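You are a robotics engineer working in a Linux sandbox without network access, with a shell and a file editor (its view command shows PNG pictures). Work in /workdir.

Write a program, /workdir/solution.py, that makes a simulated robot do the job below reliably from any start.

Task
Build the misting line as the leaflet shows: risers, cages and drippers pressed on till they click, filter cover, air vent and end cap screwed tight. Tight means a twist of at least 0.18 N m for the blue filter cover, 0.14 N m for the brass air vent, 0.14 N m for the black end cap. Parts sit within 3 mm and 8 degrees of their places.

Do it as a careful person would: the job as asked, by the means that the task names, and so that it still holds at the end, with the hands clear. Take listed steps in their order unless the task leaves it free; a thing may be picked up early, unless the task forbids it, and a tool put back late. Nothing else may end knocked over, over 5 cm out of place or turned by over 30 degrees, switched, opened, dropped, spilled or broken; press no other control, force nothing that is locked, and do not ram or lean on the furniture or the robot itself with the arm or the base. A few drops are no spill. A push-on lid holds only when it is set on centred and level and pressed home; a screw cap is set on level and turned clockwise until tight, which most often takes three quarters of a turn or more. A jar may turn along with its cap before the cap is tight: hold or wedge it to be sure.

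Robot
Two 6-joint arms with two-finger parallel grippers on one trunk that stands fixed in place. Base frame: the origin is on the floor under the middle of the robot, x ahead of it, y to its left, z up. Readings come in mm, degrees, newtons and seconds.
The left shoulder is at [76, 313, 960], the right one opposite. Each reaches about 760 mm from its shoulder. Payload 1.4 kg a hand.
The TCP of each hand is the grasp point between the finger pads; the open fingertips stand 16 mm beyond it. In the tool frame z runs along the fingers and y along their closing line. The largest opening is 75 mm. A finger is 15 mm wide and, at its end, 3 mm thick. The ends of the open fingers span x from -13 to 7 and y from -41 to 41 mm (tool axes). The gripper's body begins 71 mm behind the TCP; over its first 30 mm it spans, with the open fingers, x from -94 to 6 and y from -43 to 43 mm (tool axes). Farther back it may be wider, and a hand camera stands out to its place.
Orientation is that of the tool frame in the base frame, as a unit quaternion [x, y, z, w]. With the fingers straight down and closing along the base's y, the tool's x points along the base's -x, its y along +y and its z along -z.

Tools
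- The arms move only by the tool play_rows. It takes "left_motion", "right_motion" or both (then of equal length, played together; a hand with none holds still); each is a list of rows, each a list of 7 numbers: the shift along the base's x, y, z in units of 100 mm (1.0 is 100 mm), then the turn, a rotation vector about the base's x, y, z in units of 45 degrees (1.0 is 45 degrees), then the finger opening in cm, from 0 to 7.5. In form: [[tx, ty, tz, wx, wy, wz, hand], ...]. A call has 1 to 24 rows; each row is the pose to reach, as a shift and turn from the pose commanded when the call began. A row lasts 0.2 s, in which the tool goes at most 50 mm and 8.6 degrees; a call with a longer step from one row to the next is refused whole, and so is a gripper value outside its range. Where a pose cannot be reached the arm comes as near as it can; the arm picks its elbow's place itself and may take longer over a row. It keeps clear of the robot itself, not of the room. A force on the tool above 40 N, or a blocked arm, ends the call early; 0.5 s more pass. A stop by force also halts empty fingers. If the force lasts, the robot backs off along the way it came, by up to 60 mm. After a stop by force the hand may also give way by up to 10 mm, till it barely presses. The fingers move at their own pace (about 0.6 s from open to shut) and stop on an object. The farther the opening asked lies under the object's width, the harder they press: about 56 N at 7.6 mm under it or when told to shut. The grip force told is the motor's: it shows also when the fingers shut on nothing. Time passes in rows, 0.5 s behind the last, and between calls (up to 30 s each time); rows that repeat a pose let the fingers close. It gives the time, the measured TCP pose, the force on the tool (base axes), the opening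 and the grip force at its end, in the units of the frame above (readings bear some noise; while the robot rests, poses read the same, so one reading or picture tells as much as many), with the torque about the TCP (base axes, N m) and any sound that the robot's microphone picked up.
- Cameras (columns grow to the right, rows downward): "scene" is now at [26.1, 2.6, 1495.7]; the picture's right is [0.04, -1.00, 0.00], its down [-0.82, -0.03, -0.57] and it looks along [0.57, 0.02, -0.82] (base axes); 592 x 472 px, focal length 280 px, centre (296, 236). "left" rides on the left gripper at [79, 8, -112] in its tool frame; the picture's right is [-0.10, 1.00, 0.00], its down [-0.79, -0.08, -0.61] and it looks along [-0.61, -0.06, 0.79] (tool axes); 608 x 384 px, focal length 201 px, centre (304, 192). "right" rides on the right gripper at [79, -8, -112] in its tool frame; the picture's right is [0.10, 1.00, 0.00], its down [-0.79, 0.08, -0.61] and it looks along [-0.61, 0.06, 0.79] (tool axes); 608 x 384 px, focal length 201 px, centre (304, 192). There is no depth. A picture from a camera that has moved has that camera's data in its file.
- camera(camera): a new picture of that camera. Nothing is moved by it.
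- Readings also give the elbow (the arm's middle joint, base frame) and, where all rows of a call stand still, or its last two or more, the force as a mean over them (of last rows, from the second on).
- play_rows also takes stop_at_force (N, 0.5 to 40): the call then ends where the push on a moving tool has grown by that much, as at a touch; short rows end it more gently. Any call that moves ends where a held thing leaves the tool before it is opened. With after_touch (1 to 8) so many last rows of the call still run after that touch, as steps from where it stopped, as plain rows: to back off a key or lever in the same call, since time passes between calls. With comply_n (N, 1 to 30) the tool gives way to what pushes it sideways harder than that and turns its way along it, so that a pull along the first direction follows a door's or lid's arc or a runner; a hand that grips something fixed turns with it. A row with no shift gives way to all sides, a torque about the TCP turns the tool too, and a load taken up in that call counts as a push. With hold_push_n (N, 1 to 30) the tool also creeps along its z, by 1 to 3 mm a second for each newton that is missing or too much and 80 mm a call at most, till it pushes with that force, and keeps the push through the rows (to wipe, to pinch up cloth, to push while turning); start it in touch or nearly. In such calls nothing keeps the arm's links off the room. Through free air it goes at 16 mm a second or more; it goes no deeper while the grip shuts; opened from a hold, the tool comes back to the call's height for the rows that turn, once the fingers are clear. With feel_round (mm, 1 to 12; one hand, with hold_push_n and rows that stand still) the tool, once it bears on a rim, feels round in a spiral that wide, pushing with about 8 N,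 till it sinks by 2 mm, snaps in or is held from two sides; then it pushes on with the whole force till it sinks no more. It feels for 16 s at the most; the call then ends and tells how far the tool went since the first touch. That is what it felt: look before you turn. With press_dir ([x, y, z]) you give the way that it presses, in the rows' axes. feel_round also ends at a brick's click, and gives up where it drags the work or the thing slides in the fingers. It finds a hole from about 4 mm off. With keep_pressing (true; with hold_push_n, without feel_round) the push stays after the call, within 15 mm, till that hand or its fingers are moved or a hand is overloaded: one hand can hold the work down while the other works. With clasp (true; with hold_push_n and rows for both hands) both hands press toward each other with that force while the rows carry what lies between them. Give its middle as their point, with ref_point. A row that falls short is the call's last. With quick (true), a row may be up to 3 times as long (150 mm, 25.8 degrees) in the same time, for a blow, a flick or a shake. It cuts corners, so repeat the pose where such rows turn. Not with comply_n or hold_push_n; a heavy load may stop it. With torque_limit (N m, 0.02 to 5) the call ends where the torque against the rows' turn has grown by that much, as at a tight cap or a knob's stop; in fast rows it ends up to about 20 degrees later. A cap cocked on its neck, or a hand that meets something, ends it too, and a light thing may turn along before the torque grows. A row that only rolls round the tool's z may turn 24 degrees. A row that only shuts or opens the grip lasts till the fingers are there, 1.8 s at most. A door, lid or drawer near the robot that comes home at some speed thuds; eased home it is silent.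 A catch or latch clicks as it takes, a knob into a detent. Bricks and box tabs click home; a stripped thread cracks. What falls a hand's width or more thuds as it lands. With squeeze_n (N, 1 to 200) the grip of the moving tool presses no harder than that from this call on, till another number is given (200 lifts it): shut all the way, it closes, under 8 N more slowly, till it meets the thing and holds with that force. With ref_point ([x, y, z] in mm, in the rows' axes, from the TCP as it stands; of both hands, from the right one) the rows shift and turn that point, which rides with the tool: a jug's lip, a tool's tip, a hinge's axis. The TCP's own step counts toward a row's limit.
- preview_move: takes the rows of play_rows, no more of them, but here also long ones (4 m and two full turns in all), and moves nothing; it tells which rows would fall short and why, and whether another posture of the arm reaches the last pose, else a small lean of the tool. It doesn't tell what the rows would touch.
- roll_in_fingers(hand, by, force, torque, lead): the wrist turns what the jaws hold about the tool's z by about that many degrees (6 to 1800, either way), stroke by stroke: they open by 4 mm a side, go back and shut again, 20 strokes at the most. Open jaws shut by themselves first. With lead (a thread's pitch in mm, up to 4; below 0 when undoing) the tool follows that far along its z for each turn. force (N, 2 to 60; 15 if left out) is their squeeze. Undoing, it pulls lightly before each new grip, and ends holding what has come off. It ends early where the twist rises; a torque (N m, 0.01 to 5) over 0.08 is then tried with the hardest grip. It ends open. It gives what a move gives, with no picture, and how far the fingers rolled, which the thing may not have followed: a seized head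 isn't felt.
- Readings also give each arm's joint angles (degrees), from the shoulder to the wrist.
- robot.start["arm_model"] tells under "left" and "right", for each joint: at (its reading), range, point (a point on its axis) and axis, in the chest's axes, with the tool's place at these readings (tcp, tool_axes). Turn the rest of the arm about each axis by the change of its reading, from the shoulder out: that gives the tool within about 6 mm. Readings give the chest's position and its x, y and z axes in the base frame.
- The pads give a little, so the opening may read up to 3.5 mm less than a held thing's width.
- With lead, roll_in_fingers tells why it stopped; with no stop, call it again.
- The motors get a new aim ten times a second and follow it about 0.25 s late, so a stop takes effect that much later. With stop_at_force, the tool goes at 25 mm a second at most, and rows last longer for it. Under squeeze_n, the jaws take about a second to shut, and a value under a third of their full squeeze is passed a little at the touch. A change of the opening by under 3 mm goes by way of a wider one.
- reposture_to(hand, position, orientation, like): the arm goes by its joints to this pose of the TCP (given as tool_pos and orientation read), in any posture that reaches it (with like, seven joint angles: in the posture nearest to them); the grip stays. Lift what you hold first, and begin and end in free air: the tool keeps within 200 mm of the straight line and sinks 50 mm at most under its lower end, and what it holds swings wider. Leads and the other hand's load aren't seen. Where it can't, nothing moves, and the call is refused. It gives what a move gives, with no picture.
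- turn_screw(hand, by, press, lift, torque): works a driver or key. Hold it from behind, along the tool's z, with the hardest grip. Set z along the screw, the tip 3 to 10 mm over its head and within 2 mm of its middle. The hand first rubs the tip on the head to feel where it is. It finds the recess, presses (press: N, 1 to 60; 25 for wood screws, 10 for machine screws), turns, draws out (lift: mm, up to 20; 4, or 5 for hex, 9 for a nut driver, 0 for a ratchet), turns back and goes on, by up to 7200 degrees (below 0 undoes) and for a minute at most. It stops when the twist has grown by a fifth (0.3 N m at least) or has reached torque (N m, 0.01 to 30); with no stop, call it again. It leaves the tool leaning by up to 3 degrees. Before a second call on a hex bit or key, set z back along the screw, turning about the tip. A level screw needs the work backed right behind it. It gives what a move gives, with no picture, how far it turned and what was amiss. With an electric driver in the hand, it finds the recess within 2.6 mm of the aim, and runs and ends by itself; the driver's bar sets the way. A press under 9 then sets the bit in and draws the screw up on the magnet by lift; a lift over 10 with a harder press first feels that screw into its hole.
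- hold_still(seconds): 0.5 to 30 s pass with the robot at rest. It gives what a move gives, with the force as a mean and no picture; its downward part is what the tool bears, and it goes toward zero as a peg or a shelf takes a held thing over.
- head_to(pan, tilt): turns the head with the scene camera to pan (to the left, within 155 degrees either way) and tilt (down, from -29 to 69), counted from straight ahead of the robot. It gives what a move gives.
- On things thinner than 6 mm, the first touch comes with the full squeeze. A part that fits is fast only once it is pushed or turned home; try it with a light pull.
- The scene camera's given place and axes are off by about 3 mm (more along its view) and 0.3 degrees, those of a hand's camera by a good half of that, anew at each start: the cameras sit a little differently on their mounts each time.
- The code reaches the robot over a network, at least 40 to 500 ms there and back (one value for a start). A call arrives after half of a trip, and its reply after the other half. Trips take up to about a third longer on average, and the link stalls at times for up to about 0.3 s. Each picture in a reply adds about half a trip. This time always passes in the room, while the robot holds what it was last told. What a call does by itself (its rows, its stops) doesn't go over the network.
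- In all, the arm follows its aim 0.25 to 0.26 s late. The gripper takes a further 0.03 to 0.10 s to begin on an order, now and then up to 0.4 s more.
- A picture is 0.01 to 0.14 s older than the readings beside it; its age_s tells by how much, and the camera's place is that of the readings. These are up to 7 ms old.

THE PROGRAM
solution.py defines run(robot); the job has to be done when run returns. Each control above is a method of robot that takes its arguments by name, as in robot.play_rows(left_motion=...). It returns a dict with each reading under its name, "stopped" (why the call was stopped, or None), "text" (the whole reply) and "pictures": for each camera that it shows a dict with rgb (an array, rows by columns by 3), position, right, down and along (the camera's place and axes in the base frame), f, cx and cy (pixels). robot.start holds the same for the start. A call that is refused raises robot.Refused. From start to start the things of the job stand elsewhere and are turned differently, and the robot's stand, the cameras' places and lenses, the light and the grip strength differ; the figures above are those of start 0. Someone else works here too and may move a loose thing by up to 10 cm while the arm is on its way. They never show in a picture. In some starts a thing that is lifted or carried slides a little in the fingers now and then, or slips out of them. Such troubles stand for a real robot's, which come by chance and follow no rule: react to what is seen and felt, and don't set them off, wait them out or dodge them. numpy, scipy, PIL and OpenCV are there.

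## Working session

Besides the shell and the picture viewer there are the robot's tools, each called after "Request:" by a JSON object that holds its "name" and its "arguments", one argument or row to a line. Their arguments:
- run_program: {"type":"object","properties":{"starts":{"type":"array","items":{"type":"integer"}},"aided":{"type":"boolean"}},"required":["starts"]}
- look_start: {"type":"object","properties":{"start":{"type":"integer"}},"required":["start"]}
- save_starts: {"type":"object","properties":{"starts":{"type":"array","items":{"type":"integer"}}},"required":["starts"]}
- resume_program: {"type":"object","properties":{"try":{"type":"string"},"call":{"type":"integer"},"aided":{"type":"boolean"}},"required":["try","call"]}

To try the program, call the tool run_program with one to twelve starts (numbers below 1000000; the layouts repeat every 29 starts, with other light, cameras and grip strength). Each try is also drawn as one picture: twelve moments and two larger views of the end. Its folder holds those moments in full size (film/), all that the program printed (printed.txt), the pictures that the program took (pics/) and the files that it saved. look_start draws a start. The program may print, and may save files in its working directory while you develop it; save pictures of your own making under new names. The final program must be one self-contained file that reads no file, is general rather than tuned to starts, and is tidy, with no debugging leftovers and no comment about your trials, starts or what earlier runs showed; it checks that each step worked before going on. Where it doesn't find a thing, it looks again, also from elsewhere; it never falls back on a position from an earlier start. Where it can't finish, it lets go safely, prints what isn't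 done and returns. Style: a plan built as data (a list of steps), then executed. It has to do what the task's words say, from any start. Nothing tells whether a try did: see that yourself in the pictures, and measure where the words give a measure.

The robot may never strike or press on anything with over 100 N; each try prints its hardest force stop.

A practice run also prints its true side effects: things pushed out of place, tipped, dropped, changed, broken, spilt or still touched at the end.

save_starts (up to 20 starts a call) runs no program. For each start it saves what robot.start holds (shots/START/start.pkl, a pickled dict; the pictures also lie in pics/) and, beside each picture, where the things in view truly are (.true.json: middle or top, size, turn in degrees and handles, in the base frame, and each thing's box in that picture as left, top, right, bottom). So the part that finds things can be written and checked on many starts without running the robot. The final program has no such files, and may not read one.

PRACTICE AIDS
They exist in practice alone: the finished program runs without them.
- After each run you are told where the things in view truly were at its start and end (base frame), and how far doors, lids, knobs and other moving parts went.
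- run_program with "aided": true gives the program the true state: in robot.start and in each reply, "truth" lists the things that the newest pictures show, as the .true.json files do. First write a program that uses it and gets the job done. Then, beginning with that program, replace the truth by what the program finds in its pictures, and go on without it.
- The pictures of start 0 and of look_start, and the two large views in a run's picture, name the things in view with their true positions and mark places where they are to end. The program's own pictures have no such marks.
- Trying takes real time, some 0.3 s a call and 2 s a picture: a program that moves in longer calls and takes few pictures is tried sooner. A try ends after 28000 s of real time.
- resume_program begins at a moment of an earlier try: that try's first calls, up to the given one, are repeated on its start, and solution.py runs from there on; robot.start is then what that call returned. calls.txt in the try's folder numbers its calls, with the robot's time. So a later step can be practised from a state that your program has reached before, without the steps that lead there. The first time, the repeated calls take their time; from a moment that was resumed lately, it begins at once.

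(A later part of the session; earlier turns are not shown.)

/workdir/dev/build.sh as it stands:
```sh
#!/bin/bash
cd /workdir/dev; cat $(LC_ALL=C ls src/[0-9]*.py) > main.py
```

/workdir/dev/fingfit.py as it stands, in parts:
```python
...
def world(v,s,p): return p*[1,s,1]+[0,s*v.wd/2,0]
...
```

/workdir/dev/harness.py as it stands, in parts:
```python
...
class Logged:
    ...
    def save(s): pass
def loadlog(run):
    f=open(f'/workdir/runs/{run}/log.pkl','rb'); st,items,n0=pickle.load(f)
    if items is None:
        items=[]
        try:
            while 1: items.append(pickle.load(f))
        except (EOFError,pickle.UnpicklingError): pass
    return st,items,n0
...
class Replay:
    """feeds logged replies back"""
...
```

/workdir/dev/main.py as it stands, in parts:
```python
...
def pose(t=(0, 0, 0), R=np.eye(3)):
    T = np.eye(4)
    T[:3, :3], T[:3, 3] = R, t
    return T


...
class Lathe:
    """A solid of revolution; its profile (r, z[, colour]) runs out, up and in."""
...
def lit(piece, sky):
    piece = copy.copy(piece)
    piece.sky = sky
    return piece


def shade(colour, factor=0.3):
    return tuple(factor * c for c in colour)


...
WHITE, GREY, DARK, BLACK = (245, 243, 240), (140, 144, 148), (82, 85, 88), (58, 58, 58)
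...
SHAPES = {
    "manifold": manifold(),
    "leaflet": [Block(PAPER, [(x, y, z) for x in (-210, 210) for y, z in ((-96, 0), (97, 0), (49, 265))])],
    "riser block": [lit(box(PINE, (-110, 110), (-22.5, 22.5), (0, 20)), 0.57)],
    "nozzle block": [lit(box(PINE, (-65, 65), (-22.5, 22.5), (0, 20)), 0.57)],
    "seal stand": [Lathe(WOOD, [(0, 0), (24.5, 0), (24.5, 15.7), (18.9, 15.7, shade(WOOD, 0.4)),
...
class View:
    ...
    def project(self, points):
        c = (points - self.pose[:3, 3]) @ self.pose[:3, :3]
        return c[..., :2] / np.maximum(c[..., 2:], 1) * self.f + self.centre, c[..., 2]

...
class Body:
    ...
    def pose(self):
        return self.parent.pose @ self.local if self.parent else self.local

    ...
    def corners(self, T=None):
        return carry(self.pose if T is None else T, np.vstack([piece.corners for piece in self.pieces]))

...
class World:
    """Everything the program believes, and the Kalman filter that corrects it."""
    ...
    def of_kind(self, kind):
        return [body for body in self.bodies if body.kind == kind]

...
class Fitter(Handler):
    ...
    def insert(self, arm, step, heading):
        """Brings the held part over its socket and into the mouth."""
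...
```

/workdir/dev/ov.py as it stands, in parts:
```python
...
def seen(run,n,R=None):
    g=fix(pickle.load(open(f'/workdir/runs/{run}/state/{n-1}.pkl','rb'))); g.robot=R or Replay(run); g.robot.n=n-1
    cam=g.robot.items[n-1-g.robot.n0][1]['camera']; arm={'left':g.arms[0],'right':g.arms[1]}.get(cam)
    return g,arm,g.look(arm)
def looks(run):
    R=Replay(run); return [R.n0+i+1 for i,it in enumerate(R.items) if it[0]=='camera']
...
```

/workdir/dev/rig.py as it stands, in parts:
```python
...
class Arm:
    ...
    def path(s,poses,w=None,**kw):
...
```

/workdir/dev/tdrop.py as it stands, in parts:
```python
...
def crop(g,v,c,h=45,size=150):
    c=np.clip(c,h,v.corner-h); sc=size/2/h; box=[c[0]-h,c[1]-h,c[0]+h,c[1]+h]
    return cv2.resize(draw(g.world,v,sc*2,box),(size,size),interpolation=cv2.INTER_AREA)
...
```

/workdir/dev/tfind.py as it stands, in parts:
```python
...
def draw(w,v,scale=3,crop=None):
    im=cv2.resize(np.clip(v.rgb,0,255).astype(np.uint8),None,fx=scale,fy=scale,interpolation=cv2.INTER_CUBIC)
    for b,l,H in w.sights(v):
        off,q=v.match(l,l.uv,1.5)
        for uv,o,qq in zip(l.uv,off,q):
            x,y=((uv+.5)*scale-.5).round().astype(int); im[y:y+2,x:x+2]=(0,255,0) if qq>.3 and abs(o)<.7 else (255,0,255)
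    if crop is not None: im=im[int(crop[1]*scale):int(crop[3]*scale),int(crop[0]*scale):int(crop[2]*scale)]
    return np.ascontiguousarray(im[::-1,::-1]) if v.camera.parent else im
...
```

```bash
cd /workdir; ls; ls tries | tail -20; cat dev/drive.py dev/inject.py; cat tmp/solution_drive.py; cat dev/ov.py; cat tmp/rec.py
```

```text
dev
pics
runs
shots
solution.py
start0
tmp
"""dev driver: logs to log.txt, snapshots before each look and step"""
from harness import *
from main import *
LOG=None; G=None
def fmt(v):
    if isinstance(v,Body): return f'{v.kind}:{v.score or 0:.2f}'
    if isinstance(v,np.ndarray): return '['+' '.join(f'{x:.2f}'.rstrip('0').rstrip('.') if abs(x)<.995 else f'{x:.1f}' for x in v.ravel())+']'
    if isinstance(v,(float,np.floating)): return f'{v:.2f}'
    return str(v)
def note(tag,**k):
    print(f'  [{G.robot.n}] {tag}',' '.join(f'{a}={fmt(b)}' for a,b in k.items() if b is not None and not(isinstance(b,str) and not b)),file=LOG,flush=True)
_look=Rig.look
def look(self,arm=None):
    if isinstance(self.robot,Logged): snapshot(self,None)
    return _look(self,arm)
Rig.look=look
def fix(g):
    g.__class__=Fitter
    if not hasattr(g,'parts'): g.parts={'manifold':g.world.line}
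    g.heard=''; g.surveyed=True
    for a in g.arms:
        if not hasattr(a,'gripped'): a.gripped=a.load and a.load.local
        if not hasattr(a,'lead'): a.lead=np.zeros(6)
        a.fingers.pieces,a.rest=hand_shape(a.width)
    for b in g.world.bodies:
        b.pieces=SHAPES[b.kind]
        if not hasattr(b,'home'): b.home=None
        for k,v in (('fallen',False),('tumbled',False),('lost_at',np.array([550,0,740.]))):
            if not hasattr(b,k): setattr(b,k,v)
    for k in PACKED: g.parts[k]=g.world.of_kind(k)[0]
    for b in g.world.members:
        if isinstance(b,Body) and b.slack is not None and np.ndim(b.slack)==1: b.slack=np.diag(b.slack**2)
    return g
def begin(robot,state=None):
    global LOG,G
    LOG=open('log.txt','w'); main.note=note
    G=fix(restore(robot,*state)) if state else Fitter(Logged(robot))
    return G
def drive(robot,state=None,steps=None):
    g=begin(robot,state); t0=time.time(); c0=time.process_time()
    try:
        if not state: g.survey(); note('survey',missing=[b.kind for b in g.world.bodies if not b.known])
        for step in PLAN:
            if step.name in g.parts or steps and not any(s in step.name for s in steps) or step.host not in g.parts: continue
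            snapshot(g,None); print(f'## {step.name} state {g.robot.n} t={g.robot.last["t"]} real={time.time()-t0:.0f} cpu={time.process_time()-c0:.0f}',file=LOG,flush=True)
            if not g.carry_out(step):
                print('NOT DONE',step.name)
                g.leave()
        snapshot(g,None)
        g.leave()
    except Exception: traceback.print_exc(file=sys.stdout); traceback.print_exc(file=LOG)
    print(f'## end state {g.robot.n} t={g.robot.last["t"]} real={time.time()-t0:.0f} cpu={time.process_time()-c0:.0f}',file=LOG,flush=True)
    g.robot.save()
"""dev: the drive with drops on the way"""
from drive import *
import drive as D
def inject(robot,kinds,steps=None,state=None,seed=0):
    rng=np.random.default_rng(seed+int(abs(robot.start['right_tool_pos'][0]*1000+robot.start['left_tool_pos'][1]*77)))
    todo=list(kinds); travel=Rig.travel; follow=Rig.follow
    def my_travel(s,arm,target,opening=None):
        part=arm.load; key=part and part.kind.split()[-1]
        left=part and sum(not p.fitted for p in s.world.bodies if p.kind.split()[-1]==key)
        if key in todo and rng.random()<1/left**2:
            todo.remove(key); paths=[]
            def gather(s,a,path,*x,**k): paths.extend(path); a.here=lambda: paths[-1]
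            Rig.follow=gather
            try: travel(s,arm,target,opening)
            finally: Rig.follow=follow; arm.__dict__.pop('here',None)
            k=int(rng.random()**2*len(paths)*.7); k and s.follow(arm,paths[:k]); at=part.pose[:3,3]
            s.grip(arm,GRIPS[part.kind][1]+20); s.grip(arm,0); main.note('DROP',kind=part.kind,at=at,k=f'{k}/{len(paths)}')
            raise Trouble('INJECTED')
        return travel(s,arm,target,opening)
    Rig.travel=my_travel
    drive(robot,state,steps)
import sys; sys.path.insert(0,'/workdir/dev')
from drive import drive
def run(robot): drive(robot)
"""ov.py RUN half n n n : overlays of looks (call numbers), centred on the fingertips"""
import sys; sys.path.insert(0,'/workdir/dev')
from drive import *
from tfind import draw
from PIL import Image
def seen(run,n,R=None):
    g=fix(pickle.load(open(f'/workdir/runs/{run}/state/{n-1}.pkl','rb'))); g.robot=R or Replay(run); g.robot.n=n-1
    cam=g.robot.items[n-1-g.robot.n0][1]['camera']; arm={'left':g.arms[0],'right':g.arms[1]}.get(cam)
    return g,arm,g.look(arm)
def looks(run):
    R=Replay(run); return [R.n0+i+1 for i,it in enumerate(R.items) if it[0]=='camera']
if __name__=='__main__':
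    batch,half=sys.argv[1],int(sys.argv[2]); ims=[]; run=None; size=260
    for a in sys.argv[3:]:
        st,_,n=a.rpartition(':'); n=int(n)
        if st: run=f'{batch}_start{st}'; R=Replay(run)
        g,arm,v=seen(run,n,R)
        c=v.project(carry(arm.pose,PINCH)[None])[0][0] if arm else np.array([296,236.]); h=half
        c=np.clip(c,h,v.corner-h) if h<190 else np.array([304,192]); sc=size/2/h
        crop=[c[0]-h,max(c[1]-h,0),c[0]+h,c[1]+h]
        raw=cv2.resize(np.clip(v.rgb,0,255).astype(np.uint8),None,fx=sc,fy=sc,interpolation=cv2.INTER_CUBIC)[int(crop[1]*sc):int(crop[3]*sc),int(crop[0]*sc):int(crop[2]*sc)]
        if arm: raw=raw[::-1,::-1]
        pair=[cv2.resize(np.ascontiguousarray(i),(size,size)) for i in(raw,draw(g.world,v,sc,crop))]
        cv2.putText(pair[0],a,(3,14),0,.5,(255,255,0)); ims.append(np.hstack(pair))
        print(a,' '.join(f'{b.kind}{"*"*b.held}:{b.score:.2f}' for b in g.world.bodies if b.score is not None and (not arm or np.linalg.norm(b.pose[:3,3]-arm.pose[:3,3])<h+45)))
    while len(ims)%3: ims.append(0*ims[0])
    Image.fromarray(np.vstack([np.hstack(ims[i:i+3]) for i in range(0,len(ims),3)])).save('/workdir/tmp/a.png')
import sys,re
for run in sys.argv[1:]:
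    print('==',run); out=[]; miss=0; last=None
    for l in open(f'/workdir/runs/{run}/log.txt'):
        l=l.strip(); m=re.match(r'\[(\d+)\] (\w+) (.*)',l)
        if not m: continue
        n,tag,r=m.groups(); rnd=lambda s:re.sub(r'(\d\d)\.\d',r'\1',s)
        if tag=='examine' and 'found=False' in r: miss+=1; continue
        t=None
        if tag in('DROP','LOST') and not(tag=='LOST' and last=='DROP'): t=f'\n{n} {tag} '+rnd(re.sub(r'kind=|part=|at=| heard=.*','',r))
        elif tag=='verify': t=f'{n} V'+rnd(re.sub(r'scores=|foot=|axis=','',r))
        elif tag=='way' and 'place=' in r: t='via'
        elif tag=='regrip': t=f'{n} REGRIP'
        elif tag=='trouble' and 'INJ' not in r: t=f'{n} !'+re.sub(r' heard=.*','',r.split('what=')[1]).replace('the ','')[:34]
        if tag in('DROP','LOST'): last=tag
        if t:
            if miss: out.append(f'({miss}x)'); miss=0
            if not out or out[-1].split(' ',1)[-1]!=t.split(' ',1)[-1]: out.append(t)
    print(' '.join(out))ls: cannot access 'tries': No such file or directory
```

```bash
cd /workdir; for s in 17 19 20; do echo == $s; grep -nE "LOST|examine|verify|cage" tries/037_start$s/printed.txt | grep -A12 -E "LOST.*cage" | cut -c1-220 | head -24; done
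```

```text
== 17
== 19
== 20grep: tries/037_start17/printed.txt: No such file or directory
grep: tries/037_start19/printed.txt: No such file or directory
grep: tries/037_start20/printed.txt: No such file or directory
```

```bash
cd /workdir; python3 tmp/rec.py 037_start14 037_start16 037_start17 037_start18 037_start19 037_start20 | cut -c1-420; cat dev/harness.py; df -h /workdir | tail -1
```

```text
== 037_start14

31 DROP seal [462 274 778] k=0/18 50 V[0.82 0.78 0.78] [462 275 756] [0.01 -0.01 1.0] 
128 DROP screen [529 326 865] k=9/20 142 V[0.86 0.89 0.8] [528 325 740] [0 -0 1.0] 
192 DROP cover [755 297 850] k=5/14 (1x) 215 V[0.87 0.89 0.75] [679 428 769] [-0.99 -0.12 -0.05] via 
449 DROP end cap [421 -65 804] k=2/19 464 V[0.79 0.72 0.77] [416 -65 738] [-0.02 -0 1.0] 
598 DROP vent [585 161 863] k=13/21 612 V[0.18 0.15 0] 624 V[0.25 0.17 0.18] 645 V[0.22 0.21 0] 673 V[0.17 0.21 0] 693 V[0.19 0.2 0] 693 !no vent is in sight 738 V[0.26 0.18 0.16] (1x) 765 V[0.2 0.22 0] 777 V[0.21 0.24 0] 798 !no vent is in sight 
846 DROP dripper [506 -0.44 780] k=1/16 863 V[0.76 0.78 0.79] [505 -0.34 746] [0.01 -0 1.0] 981 !no yellow riser is in sight 996 V[0.19 0.19 0] 1008 V[0.22 0.25 0] 1039 V[0.15 0.18 0] 1059 V[0.25 0.24 0.2] 1064 !no yellow riser is in sight 1109 V[0.26 0.17 0.16] 1121 V[0.23 0.24 0] 1152 V[0.16 0.17 0] 1172 V[0.21 0.25 0] 1177 !no yellow riser is in sight 1237 !no blue riser is in sight (1x) 1261 V[0.67 0.53 0.6] [519
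1401 DROP spinner [408 49 761] k=0/16 1417 V[0.89 0.9 0.89] [408 49 750] [0 0.01 -1.0]
== 037_start16

32 DROP seal [579 252 851] k=11/22 47 V[0.48 0.52 0.47] [571 295 747] [-0.19 0.16 0.97] 47 !no way to bring a seal to its plac 
65 DROP screen [504 341 849] k=5/18 79 V[0.81 0.79 0.71] [503 341 740] [-0.01 0 1.0] 
121 DROP cover [617 334 758] k=0/12 (1x) 145 V[0.67 0.76 0.72] [545 438 768] [-0.9 -0.44 -0.05] via 182 V[0.56 0.69 0.57] [395 -1.2 769] [-0.71 -0.7 -0.07] 
347 DROP end cap [417 -90 761] k=0/20 362 V[0.75 0.76 0.75] [405 -95 738] [-0.03 -0.02 1.0] 
497 DROP vent [429 155 851] k=6/19 511 V[0.73 0.7 0.74] [425 156 739] [0.02 -0.01 1.0] 
689 DROP dripper [512 4.2 764] k=0/16 (1x) 707 !left arm was stopped: stopped in r (1x) 805 !no dripper is in sight (1x) 844 !no dripper is in sight (3x) 926 !no dripper is in sight 
1039 DROP blue riser [523 136 766] k=0/19 1055 V[0.86 0.89 0.84] [523 136 745] [0 0 1.0] 
1102 DROP nozzle [525 -97 839] k=3/15 1118 V[0.59 0.65 0.65] [521 -95 755] [0.19 -0.55 0.81] 1188 !nozzle isn't between fingers 1206 V[0.67 0.74 0.56] [519 -94 756] [0.2 -0.55 0.81] 
1254 DROP spinner [387 33 775] k=1/16 1269 V[0.89 0.9 0.9] [387 34 750] [-0.02 0 -1.0] 
1471 DROP cage [654 -88 884] k=10/15 1487 V[0.7 0.63 0.5] [650 -89 751] [0.01 0 1.0] via
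== 037_start17

33 DROP seal [464 289 858] k=5/18 47 V[0.85 0.79 0.86] [464 291 756] [0.01 0 1.0] 
144 DROP screen [608 381 797] k=2/18 (3x) 169 !left arm was stopped: stopped in r 183 V[0.84 0.16 0.04] [606 382 811] [0.01 -0 -1.0] 
232 DROP cover [690 367 756] k=0/14 
420 DROP end cap [401 -110 854] k=7/21 434 V[0.77 0.67 0.77] [393 -114 738] [-0.03 -0.01 1.0] 
589 DROP vent [390 206 757] k=0/22 (1x) 628 !no vent is in sight (1x) 697 !no vent is in sight 728 !vent isn't where it was 
789 DROP dripper [513 45 766] k=0/22 809 V[0.88 0.8 0.82] [515 45 745] [-0.02 0 1.0] 
920 DROP blue riser [619 -8.1 834] k=12/18 (3x) 961 V[0.54 0.4 0.36] [568 29 746] [-0.13 0.99 0.1] 961 !no way to bring a blue riser to it 
1151 DROP cage [623 -110 878] k=11/18 1165 V[0.37 0.33 0.35] [678 -225 753] [0.75 0.66 0] 1172 !right arm was stopped: stopped in  1186 V[0.35 0.31 0.36] [679 -225 753] [0.75 0.66 0.01]
== 037_start18

33 DROP seal [521 278 777] k=0/16 52 V[0.83 0.84 0.81] [520 278 756] [-0.01 -0 1.0] 
101 DROP screen [619 257 855] k=11/18 115 V[0.6 0.37 0.49] [530 245 751] [0.87 -0.45 0.19] 115 !no way to bring a screen to its pl 
132 DROP cover [633 283 855] k=10/18 (1x) 168 !no cover is in sight (1x) 233 !no cover is in sight 
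277 DROP end cap [404 -67 764] k=0/20 292 V[0.77 0.77 0.81] [404 -68 738] [-0.03 -0 1.0] 
429 DROP vent [556 160 863] k=11/20 (2x) 476 !no vent is in sight (2x) 554 !no vent is in sight 
630 DROP dripper [576 -2.3 856] k=8/18 644 V[0.6 0.62 0.59] [571 -82 751] [-0.99 -0.17 0] via 652 !dripper isn't between fingers via 695 V[0.75 0.86 0.74] [443 20 752] [-0.72 0.7 0.01] 
803 DROP blue riser [541 149 762] k=0/21 819 V[0.89 0.83 0.85] [541 149 746] [0 0 1.0] 
938 DROP nozzle [547 -150 811] k=2/13 953 V[0.47 0.42 0.22] [516 -126 768] [0.86 -0.5 -0.02] 965 V[0.5 0.47 0.22] [516 -126 769] [0.88 -0.46 -0.1] via 1003 V[0.74 0.67 0.51] [426 26 747] [-0.01 1.0 0.05] 
1128 DROP spinner [467 81 814] k=3/14 1144 V[0.84 0.89 0.82] [476 79 740] [0.01 -0.06 1.0] 
1266 DROP cage [674 -222 759] k=0/15 1281 V[0.62 0.6 0.51] [676 -221 739] [0.01 -0 1.0]
== 037_start19

32 DROP seal [534 278 777] k=0/16 51 V[0.75 0.8 0.84] [533 278 756] [0 0 1.0] 
101 DROP screen [591 256 863] k=11/19 115 V[0.54 0.6 0.57] [563 220 751] [-1.0 0.08 0.01] 115 !no way to bring a screen to its pl 
132 DROP cover [635 251 856] k=9/16 (1x) 168 !no cover is in sight (1x) 233 !no cover is in sight 
278 DROP end cap [425 -100 849] k=5/20 292 V[0.69 0.68 0.74] [441 -98 739] [0.15 0.05 0.99] 
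432 DROP vent [413 209 856] k=7/21 446 V[0.75 0.78 0.73] [412 208 740] [0 -0.01 1.0] 457 !vent has slipped out 
457 LOST vent:0.69 [409 209 760] 473 V[0.06 0.1 0] 486 V[0.03 0.03 0] 507 V[0.11 0.2 0] 520 V[0.17 0.19 0] 535 V[0.44 0.26 0.33] [587 283 832] [0.09 -0.11 0.99] 550 V[0.12 0.2 0] (1x) 573 !no vent is in sight 618 V[0.04 0.08 0] 631 V[0.03 0.02 0] (1x) 659 V[0.18 0.18 0] 674 V[0.37 0.38 0.31] [593 278 822] [0.12 0 0.99] 689 V[0.13 0.13 0] 704 !no vent is in sight 
722 DROP dripper [622 -58 858] k=10/17 (1x) 745 V[0.57 0.67 0.63] [454 10 751] [-0.71 -0.7 0.01] 839 !grip on green riser is wrong 1006 !nozzle doesn't sit in its place 1035 !left arm was stopped: stopped in r 
1208 DROP spinner [434 15 798] k=2/17 1230 V[0.87 0.88 0.88] [425 14 740] [0.03 -0.01 1.0] 
1330 DROP cage [725 -308 797] k=2/20 1351 V[0.27 0.33 0.26] [642 -413 755] [0.75 0.66 -0.03] (1x) 1381 V[0.26 0.19 0.3] [636 -455 750] [-0.75 0.34 0.57] 1399 V[0.23 0.43 0.18] [647 -416 755] [0.64 0.77 0.01] (1x) 1443 V[0.36 0.32 0.18] [650 -409 757] [-0.6 -0.8 0.01]
== 037_start20

33 DROP seal [461 249 781] k=0/18 48 V[0.85 0.75 0.71] [460 250 756] [0.01 -0.01 1.0] 
102 DROP screen [486 326 847] k=5/19 116 V[0.63 0.54 0.57] [543 365 751] [-0.91 -0.42 0.02] via 
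188 DROP cover [600 335 863] k=8/14 202 V[0.89 0.92 0.89] [600 333 739] [0.01 0 1.0] 
390 DROP end cap [407 -143 848] k=5/20 404 V[0.78 0.77 0.76] [411 -139 738] [-0.02 0 1.0] 
540 DROP vent [413 177 769] k=1/20 555 V[0.86 0.78 0.79] [413 177 740] [0.02 -0.02 1.0] 
785 DROP dripper [482 29 769] k=0/18 805 V[0.91 0.83 0.79] [482 29 746] [0 -0 1.0] 
889 DROP yellow riser [494 163 770] k=0/18 903 V[0.65 0.68 0.66] [493 163 749] [0.23 0.16 0.96] 
974 DROP nozzle [503 -110 840] k=3/15 990 V[0.48 0.54 0.66] [500 -68 746] [0.08 1.0 0.05] via 1091 V[0.55 0.42 0.46] [424 -12 747] [-0.68 0.73 0.04] 1198 !spinner isn't where it was 
1231 DROP spinner [426 72 845] k=7/16 1246 V[0.89 0.9 0.9] [424 72 750] [-0.01 0.02 -1.0] 
1295 DROP cage [528 -138 901] k=11/21 1311 V[0.45 0.37 0.23] [526 -138 754] [1.0 -0 -0.05] (4x) 1454 !cage isn't where it was 1485 !no cage is in sight 1499 V[0.45 0.41 0.23] [527 -139 753] [1.0 0.02 -0.04] (3x) 1552 !no cage is in sight 1557 !cage isn't where it was 1561 !no way to bring a cage to its plac
"""dev only: logs calls, saves states"""
import sys,pickle,time,os,traceback,re
sys.path.insert(0,'/workdir/dev')
import numpy as np
np.set_printoptions(suppress=True,linewidth=200,precision=2,legacy='1.25')
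import main
class Logged:
    def __init__(s,robot,n=0): s.r=robot; s.start=robot.start; s.Refused=robot.Refused; s.n=n; s.n0=n; s.last=robot.start; s.f=open('log.pkl','wb'); s.add((s.start,None,n))
    def add(s,x): pickle.dump(x,s.f); s.f.flush()
    def __getattr__(s,name):
        def f(**kw):
            s.n+=1
            try: rep=getattr(s.r,name)(**kw)
            except s.Refused as e: print('REFUSED',name,e); s.add((name,kw,None)); raise
            s.add((name,kw,rep))
            if 't' in rep: s.last=rep
            return rep
        return f
    def save(s): pass
def loadlog(run):
    f=open(f'/workdir/runs/{run}/log.pkl','rb'); st,items,n0=pickle.load(f)
    if items is None:
        items=[]
        try:
            while 1: items.append(pickle.load(f))
        except (EOFError,pickle.UnpicklingError): pass
    return st,items,n0
def snapshot(obj,tag=''):
    r=obj.robot; obj.robot=None; os.makedirs('state',exist_ok=True)
    try: pickle.dump(obj,open(f'state/{r.n}.pkl','wb'))
    finally: obj.robot=r
    if tag is not None: print(f'## state {r.n} {tag} t={r.last["t"]}')
def restore(robot,run,n):
    obj=pickle.load(open(f'/workdir/runs/{run}/state/{n}.pkl','rb')); obj.robot=Logged(robot,n); return obj
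KEYS=('t:','left_','right_','chest','head pan','left joints','right joints','taken')
def extra(rep): return " | ".join(l for l in rep["text"].split("\n") if l and not l.startswith(KEYS+("stops so far","stopped in")))
class Replay:
    """feeds logged replies back"""
    class Refused(Exception): pass
    class End(Exception): pass
    def __init__(s,run,n=None):
        s.start,s.items,s.n0=loadlog(run); s.n=s.n0 if n is None else n; s.last=s.start
    def __getattr__(s,name):
        def f(**kw):
            if s.n-s.n0>=len(s.items): raise s.End()
            nm,k,rep=s.items[s.n-s.n0]; s.n+=1
            if nm!=name or k.get('camera')!=kw.get('camera'): raise s.End(f'diverged at {s.n}: {nm} vs {name}')
            if 't' in rep: s.last=rep
            return rep
        return f
/dev/vda        252G   16G   66G  20% /
```

```bash
cd /workdir/dev; ./build.sh; cat > /workdir/tmp/cg.py <<'P'
import sys; sys.path.insert(0,'/workdir/dev')
from ov import *
ims=[]
for run,ns in (('037_start17',range(1152,1166)),('037_start20',range(1296,1312))):
    R=Replay(run); L=[n for n in looks(run) if n in ns][-3:]
    for n in L:
        g,arm,v=seen(run,n,R)
        c=[b for b in g.world.of_kind('cage') if b.known and b.tumbled]
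        if not c: continue
        c=c[0]; uv=v.project(c.corners().mean(0))[0]; h=34; sc=260/2/h; crop=[uv[0]-h,uv[1]-h,uv[0]+h,uv[1]+h]
        raw=cv2.resize(np.clip(v.rgb,0,255).astype(np.uint8),None,fx=sc,fy=sc,interpolation=cv2.INTER_CUBIC)[int(crop[1]*sc):int(crop[3]*sc),int(crop[0]*sc):int(crop[2]*sc)][::-1,::-1]
        ims.append(np.hstack([cv2.resize(np.ascontiguousarray(i),(260,260)) for i in(raw,draw(g.world,v,sc,crop))])); print(run,n,c.score)
while len(ims)%3: ims.append(0*ims[0])
Image.fromarray(np.vstack([np.hstack(ims[i:i+3]) for i in range(0,len(ims),3)])).save('/workdir/tmp/a.png')
P
timeout 500 python3 /workdir/tmp/cg.py; cat tfind.py | head -30
```

```text
037_start17 1161 0.37440251596178487
037_start17 1163 0.33386864361370483
037_start17 1165 0.3535463579866637
037_start20 1307 0.44994190268908013
037_start20 1309 0.36677008301674585
037_start20 1311 0.23239849801921114
import sys,pickle,json,time
from main import *
from PIL import Image
np.set_printoptions(suppress=True,linewidth=160,precision=2)
KINDS=["manifold","leaflet","riser block","nozzle block","seal stand","seal","green riser","yellow riser","blue riser"]+["dripper"]*2+["nozzle"]*3+["cover","vent","screen","end cap"]+["cage"]*3+["spinner"]*3
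NAMES={'seal':'rubber seal','screen':'filter screen','cover':'blue filter cover','vent':'brass air vent','end cap':'black end cap','dripper':'red dripper','nozzle':'orange nozzle','spinner':'white spinner','cage':'grey cage'}
def draw(w,v,scale=3,crop=None):
    im=cv2.resize(np.clip(v.rgb,0,255).astype(np.uint8),None,fx=scale,fy=scale,interpolation=cv2.INTER_CUBIC)
    for b,l,H in w.sights(v):
        off,q=v.match(l,l.uv,1.5)
        for uv,o,qq in zip(l.uv,off,q):
            x,y=((uv+.5)*scale-.5).round().astype(int); im[y:y+2,x:x+2]=(0,255,0) if qq>.3 and abs(o)<.7 else (255,0,255)
    if crop is not None: im=im[int(crop[1]*scale):int(crop[3]*scale),int(crop[0]*scale):int(crop[2]*scale)]
    return np.ascontiguousarray(im[::-1,::-1]) if v.camera.parent else im
def compare(w,truth):
    out=[]
    for b in w.bodies:
        ts=[t for t in truth if t['name']==NAMES.get(b.kind,b.kind)]
        if not b.known: out.append(f'{b.kind}:NONE'); continue
        if not ts: continue
        d=min(np.linalg.norm(b.pose[:2,3]-t['centre'][:2]) for t in ts)
        if d>(9 if b.kind!="leaflet" else 20): out.append(f"{b.kind}:{d:.0f}({b.score or 0:.2f},{getattr(b,'best',0):.2f})")
    return ' '.join(out)
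if __name__=='__main__':
    ims=[]
    for k in map(int,sys.argv[1:]):
        st=pickle.load(open(f'/workdir/shots/{k}/start.pkl','rb')); t0=time.time()
        truth=[t for c in('scene','left','right') for t in json.load(open(f'/workdir/shots/{k}/pics/000_{c}.true.json'))['things']]
        w=World(); L,R=Arm(w,st,'left'),Arm(w,st,'right'); head=Body(w,'camera'); head.put(None,picture_pose(st['pictures']['scene']),spread(2,3,.3,.3))
        v=View(st['pictures']['scene'],head)
```

View /workdir/tmp/a.png

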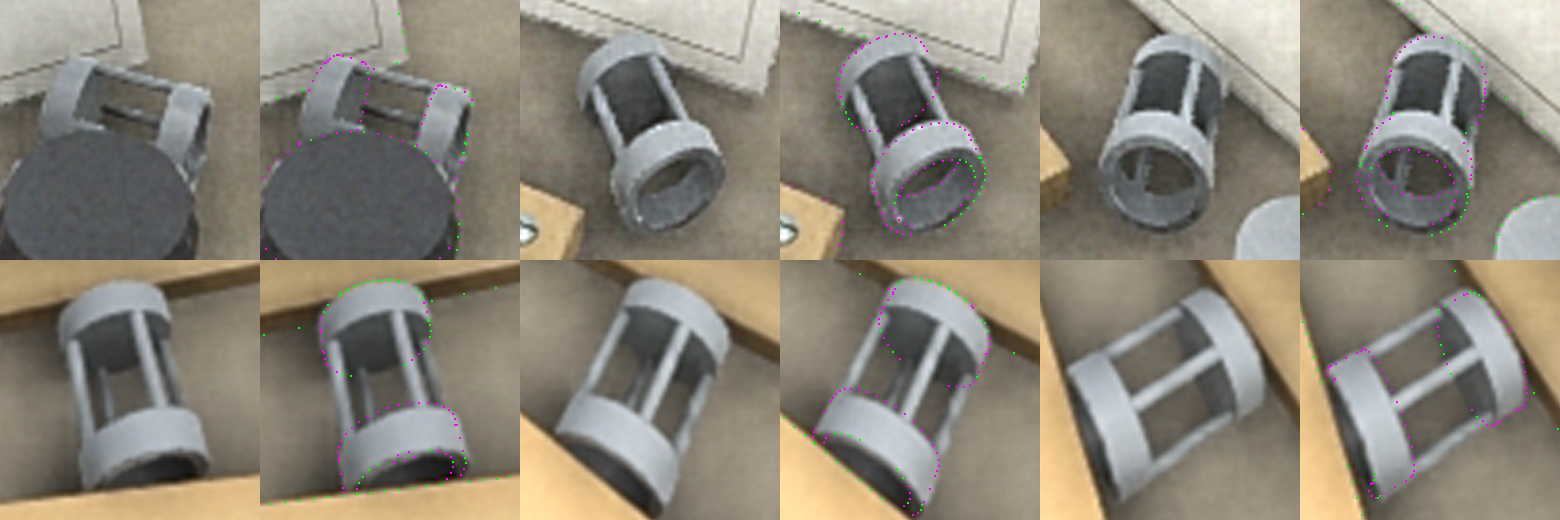

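```bash
cd /workdir; sed -n '/## green riser/,/## yellow riser/p' runs/037_start19/log.txt | cut -c1-170 | head -30; grep -n "stopped" runs/037_start1[679]/log.txt | cut -c1-260; cat > tmp/blk.py <<'P'
import sys; sys.path.insert(0,'/workdir/dev')
from harness import *
import glob,os
for d in sorted(glob.glob('/workdir/runs/03[0-9]_*/log.pkl')):
    run=d.split('/')[-2]; st,items,n0=loadlog(run)
    for i,(nm,kw,rep) in enumerate(items):
        if rep and rep.get('stopped') and 'blocked' in rep['stopped']:
            side='left' if 'left_motion' in kw else 'right'; prev=next(r for _,_,r in items[i-1::-1] if r and 't' in r)
            m=np.array(kw.get(side+'_motion'))
            print(run,n0+i+1,side,rep['stopped'][:120]); print('   q',np.array(prev[side+'_joint angles']),'->',np.array(rep[side+'_joint angles']),'pos',prev[side+'_tool_pos'],rep[side+'_tool_pos'],'rows',len(m),'end',m[-1]*[100,100,100,45,45,45,10],'F',rep[side+'_force'], 'other',rep[('left' if side=='right' else 'right')+'_tool_pos'])
    del items
P
timeout 550 python3 tmp/blk.py
```

```text
## green riser state 827 t=1838.5 real=1398 cpu=264
  [827] way arm=left cost=0.10 angles=[45.0 -22.0 -19.4] sign=0.71
  [830] hover part=green riser:0.70 moved=[0.02 0.01 0]
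  [835] around part=green riser:0.61 off=[-0.03 -0.94 -2.4]
  [837] rest off=[0.9 -0.19 -0.09] elbow=113.70
  [838] grip width=0.00
  [839] trouble step=green riser what=the grip on the green riser is wrong heard=snap
  [842] way arm=left cost=0.10 angles=[45.0 -22.0 -19.4] sign=0.71
  [844] hover part=green riser:0.67 moved=[0.05 -0.08 -0.01]
  [849] around part=green riser:0.65 off=[0.5 -0.46 -1.8]
  [851] rest off=[-0.35 0.56 -0.39] elbow=113.50
  [852] grip width=0.00
  [853] trouble step=green riser what=the grip on the green riser is wrong heard=snap
  [856] way arm=left cost=0.10 angles=[45.0 -22.0 -19.4] sign=0.71
  [858] hover part=green riser:0.68 moved=[0.02 -0 -0.04]
  [863] around part=green riser:0.64 off=[0.69 0.79 -1.8]
  [865] rest off=[0.82 -0.18 -0.13] elbow=113.90
  [866] grip width=0.00
  [867] trouble step=green riser what=the grip on the green riser is wrong heard=snap
  [870] way arm=left cost=0.10 angles=[45.0 -21.9 -19.4] sign=0.71
  [872] hover part=green riser:0.67 moved=[-0.12 0.06 0.05]
  [877] around part=green riser:0.63 off=[-0.38 -0.71 -1.8]
  [879] rest off=[0.47 -0.75 0.23] elbow=113.80
  [880] grip width=0.00
  [881] trouble step=green riser what=the grip on the green riser is wrong heard=snap
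  [884] way arm=left cost=0.10 angles=[45.0 -22.0 -19.4] sign=0.71
  [886] hover part=green riser:0.71 moved=[-0.06 -0.01 0.02]
  [892] around part=green riser:0.62 off=[-1.2 0.49 -1.8]
  [894] rest off=[-0.55 0.76 -0.57] elbow=113.80
  [895] grip width=0.00
runs/037_start16/log.txt:197:  [707] trouble step=dripper 1 what=the left arm was stopped: stopped in row 1 (right hand): the held thing left the tool; the commanded pose is now the measured one heard=thud, thud
runs/037_start17/log.txt:50:  [169] trouble step=screen what=the left arm was stopped: stopped in row 14 (left hand): the arm was blocked; the commanded pose is now the measured one
runs/037_start17/log.txt:343:  [1172] trouble step=yellow cage what=the right arm was stopped: stopped in row 24 (right hand): the arm was blocked; the commanded pose is now the measured one heard=thud
runs/037_start19/log.txt:260:  [1035] trouble step=yellow nozzle what=the left arm was stopped: stopped in row 7 (left hand): the arm was blocked; the commanded pose is now the measured one
035_start12 126 left stopped in row 7 (left hand): the arm was blocked; the commanded pose is now the measured one
   q [ 47.7  67.8   0.   61.9 -15.4 116.9  17.2] -> [ 47.8  67.5   0.   62.2 -16.4 117.6  17. ] pos [565.6, -161.7, 817.2] [567.3, -161.6, 821.8] rows 7 end [-15.74  15.4  -30.13   4.17   4.14  -0.41   0.  ] F [-1.0, 1.5, 1.5] other [320.7, -417.5, 1011.7]
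035_start12 145 left stopped in row 7 (left hand): the arm was blocked; the commanded pose is now the measured one
   q [ 47.9  68.    0.   61.7 -15.7 117.9  17.5] -> [ 48.   67.8   0.   61.8 -16.3 118.6  17.3] pos [566.2, -161.2, 817.1] [567.4, -161.9, 821.9] rows 7 end [-15.52  15.26 -30.07   4.15   4.12  -0.42   0.  ] F [-1.9, 1.8, 1.6] other [320.5, -417.6, 1011.6]
037_start17 169 left stopped in row 14 (left hand): the arm was blocked; the commanded pose is now the measured one
   q [ -5.1  73.2   0.   18.   62.2 112.3  35.7] -> [-26.8  -5.7   0.  107.3  61.   76.2 -22.1] pos [647.7, 391.7, 862.8] [319.1, 404.6, 991.7] rows 14 end [-328.51   16.44  133.62   -9.8     9.82  -45.76    0.  ] F [-1.6, -0.7, -1.5] other [322.9, -436.4, 1032.3]
037_start17 1172 right stopped in row 24 (right hand): the arm was blocked; the commanded pose is now the measured one
   q [-30.7 -11.5   0.  106.7  56.7  76.2 -29.2] -> [27.8 67.   0.  27.  18.1 85.8 -2.2] pos [324.6, -435.2, 1026.3] [689.6, 44.3, 974.4] rows 24 end [363.76 479.07 -68.64  12.45 -33.25  31.68   0.  ] F [0.2, 0.5, -0.7] other [332.1, 404.4, 1003.5]
037_start19 1035 left stopped in row 7 (left hand): the arm was blocked; the commanded pose is now the measured one
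   q [24.9 48.   0.  67.2 12.4 90.2 -1.3] -> [25.  48.2  0.  66.4 11.  90.2 -1.4] pos [629.5, 37.0, 905.5] [635.8, 33.7, 913.5] rows 7 end [ -7.05   3.84 -24.04   1.35   2.9    0.26   0.  ] F [0.3, -0.3, 0.4] other [313.4, -415.9, 1010.4]
```

```bash
cd /workdir/dev; sed -n '/## green riser/,/## yellow riser/p' ../runs/037_start19/log.txt | cut -c1-170 | sed -n '30,60p'; sed -n '/## green nozzle/,/## blue nozzle/p' ../runs/037_start19/log.txt | cut -c1-170 | head -50;  timeout 300 python3 ov.py 037 70 19:830 835 892
```

```text
  [895] grip width=0.00
  [896] trouble step=green riser what=the grip on the green riser is wrong heard=snap
## yellow riser state 900 t=1951.3 real=1455 cpu=272
19:830 
835 riser block:0.94 blue riser:0.86 green riser:0.61
892 riser block:0.95 blue riser:0.87 green riser:0.62
```

View /workdir/tmp/a.png

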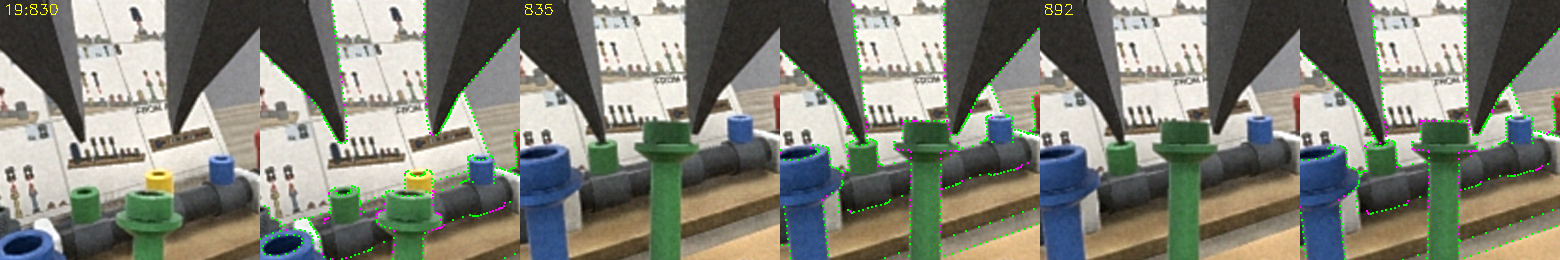

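```bash
cd /workdir/dev; cat > /workdir/tmp/sky.py <<'P'
import sys; sys.path.insert(0,'/workdir/dev')
from ov import *
import re
SKY=[.28]
def solids(self):
    bodies = [arm.fingers for arm in self.arms] + [body for body in self.bodies if body.known]
    solids = [([lit(piece, -0.2) for piece in body.pieces] if body.held else [lit(piece, SKY[0]) for piece in body.pieces] if body.tumbled else body.pieces, body.pose) for body in bodies]
    return bodies, solids + [solid for arm in self.arms for solid in arm.solids()]
World.solids=solids
SHAPES['cage'][1]=Lathe(GREY, [(0, 32.8), (14.65, 32.8, shade(GREY,.55)), (14.65, 41), (12.4, 42.7, shade(GREY, 1.15)),(0, 42.7, shade(GREY, 1.15))])
cases={'037_start17':[1165,961],'037_start20':[1311,116,990,1091,903],'037_start19':[1351,1381,1399,115,745,535,520,446],'037_start18':[115,644,953,1003,1281],'037_start16':[47,145,182,1118,1487],'037_start14':[215,612,624,1261]}
for run in sys.argv[1:]:
    R=Replay(run); L=looks(run)
    for n0 in cases[run]:
        ns=[n for n in L if n<=n0][-3:]; out=[]
        for sky in (.28,.5,.75):
            SKY[0]=sky; sc=[]
            for n in ns:
                g,arm,v=seen(run,n,R); c=[b for b in g.world.bodies if b.known and b.tumbled]
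                if c: c=c[-1] if len(c)==1 else max(c,key=lambda b:b.score or 0); sc.append(round(c.score or 0,2)); k=c.kind; ax=c.pose[2,2]
            out.append(sc)
        print(run,n0,k,f'{ax:.1f}',*out,flush=True)
P
(timeout 560 python3 /workdir/tmp/sky.py 037_start17 037_start20 037_start16 > /workdir/tmp/sky1.txt 2>&1 &  timeout 560 python3 /workdir/tmp/sky.py 037_start19 037_start18 037_start14 > /workdir/tmp/sky2.txt 2>&1; wait); cat /workdir/tmp/sky[12].txt
```

```text
037_start17 1165 blue riser 0.1 [0.45, 0.32, 0.48] [0.51, 0.78, 0.59] [0.59, 0.79, 0.68]
037_start17 961 blue riser 0.1 [0.54, 0.4, 0.36] [0.61, 0.47, 0.41] [0.71, 0.5, 0.61]
037_start20 1311 cage -0.0 [0.49, 0.43, 0.34] [0.61, 0.61, 0.38] [0.71, 0.71, 0.55]
037_start20 116 screen 0.0 [0.63, 0.54, 0.57] [0.69, 0.58, 0.7] [0.7, 0.69, 0.67]
037_start20 990 nozzle 0.0 [0.48, 0.54, 0.66] [0.55, 0.56, 0.77] [0.65, 0.69, 0.82]
037_start20 1091 nozzle 0.0 [0.55, 0.42, 0.46] [0.66, 0.55, 0.52] [0.77, 0.66, 0.68]
037_start20 903 yellow riser 1.0 [0.65, 0.68, 0.66] [0.51, 0.58, 0.59] [0.42, 0.47, 0.52]
037_start16 47 seal 1.0 [0.48, 0.52, 0.47] [0.64, 0.67, 0.52] [0.8, 0.73, 0.58]
037_start16 145 cover -0.1 [0.67, 0.76, 0.72] [0.71, 0.72, 0.66] [0.79, 0.76, 0.56]
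037_start16 182 cover -0.1 [0.65, 0.69, 0.57] [0.56, 0.69, 0.57] [0.49, 0.65, 0.56]
037_start16 1118 nozzle 0.8 [0.59, 0.65, 0.65] [0.68, 0.72, 0.75] [0.7, 0.68, 0.61]
037_start16 1487 cage 1.0 [0.7, 0.63, 0.5] [0.67, 0.62, 0.46] [0.65, 0.6, 0.45]
037_start19 1351 cage -0.0 [0.27, 0.34, 0.22] [0.33, 0.47, 0.33] [0.37, 0.59, 0.43]
037_start19 1381 cage 0.6 [0.26, 0.19, 0.3] [0.28, 0.3, 0.38] [0.43, 0.53, 0.38]
037_start19 1399 cage 0.0 [0.23, 0.46, 0.26] [0.36, 0.48, 0.28] [0.41, 0.55, 0.3]
037_start19 115 screen 0.0 [0.54, 0.6, 0.57] [0.57, 0.77, 0.64] [0.69, 0.74, 0.74]
037_start19 745 dripper 0.0 [0.57, 0.67, 0.63] [0.54, 0.64, 0.62] [0.53, 0.6, 0.6]
037_start19 535 screen 0.0 [0.69, 0.36, 0.61] [0.71, 0.53, 0.7] [0.73, 0.71, 0.69]
037_start19 520 screen 0.0 [0.17, 0.19, 0] [0.13, 0.15, 0] [0.15, 0.14, 0]
037_start19 446 vent 1.0 [0.75, 0.78, 0.73] [0.87, 0.85, 0.83] [0.86, 0.87, 0.86]
037_start18 115 screen 0.2 [0.6, 0.37, 0.49] [0.64, 0.49, 0.53] [0.7, 0.54, 0.56]
037_start18 644 dripper 0.0 [0.6, 0.62, 0.59] [0.54, 0.67, 0.56] [0.52, 0.67, 0.55]
037_start18 953 screen 0.2 [0.47, 0.66, 0.63] [0.54, 0.71, 0.72] [0.63, 0.76, 0.74]
037_start18 1003 nozzle 0.0 [0.74, 0.67, 0.51] [0.8, 0.74, 0.59] [0.81, 0.78, 0.66]
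037_start18 1281 screen 0.2 [0.62, 0.6, 0.7] [0.63, 0.68, 0.7] [0.58, 0.66, 0.72]
037_start14 215 cover -0.0 [0.87, 0.89, 0.75] [0.81, 0.78, 0.69] [0.7, 0.67, 0.68]
037_start14 612 vent 0.2 [0.18, 0.15] [0.23, 0.19] [0.23, 0.15]
037_start14 624 vent 0.1 [0.25, 0.17, 0.18] [0.28, 0.18, 0.14] [0.24, 0.22, 0.18]
037_start14 1261 blue riser 0.1 [0.67, 0.53, 0.6] [0.68, 0.55, 0.64] [0.74, 0.6, 0.68]
```

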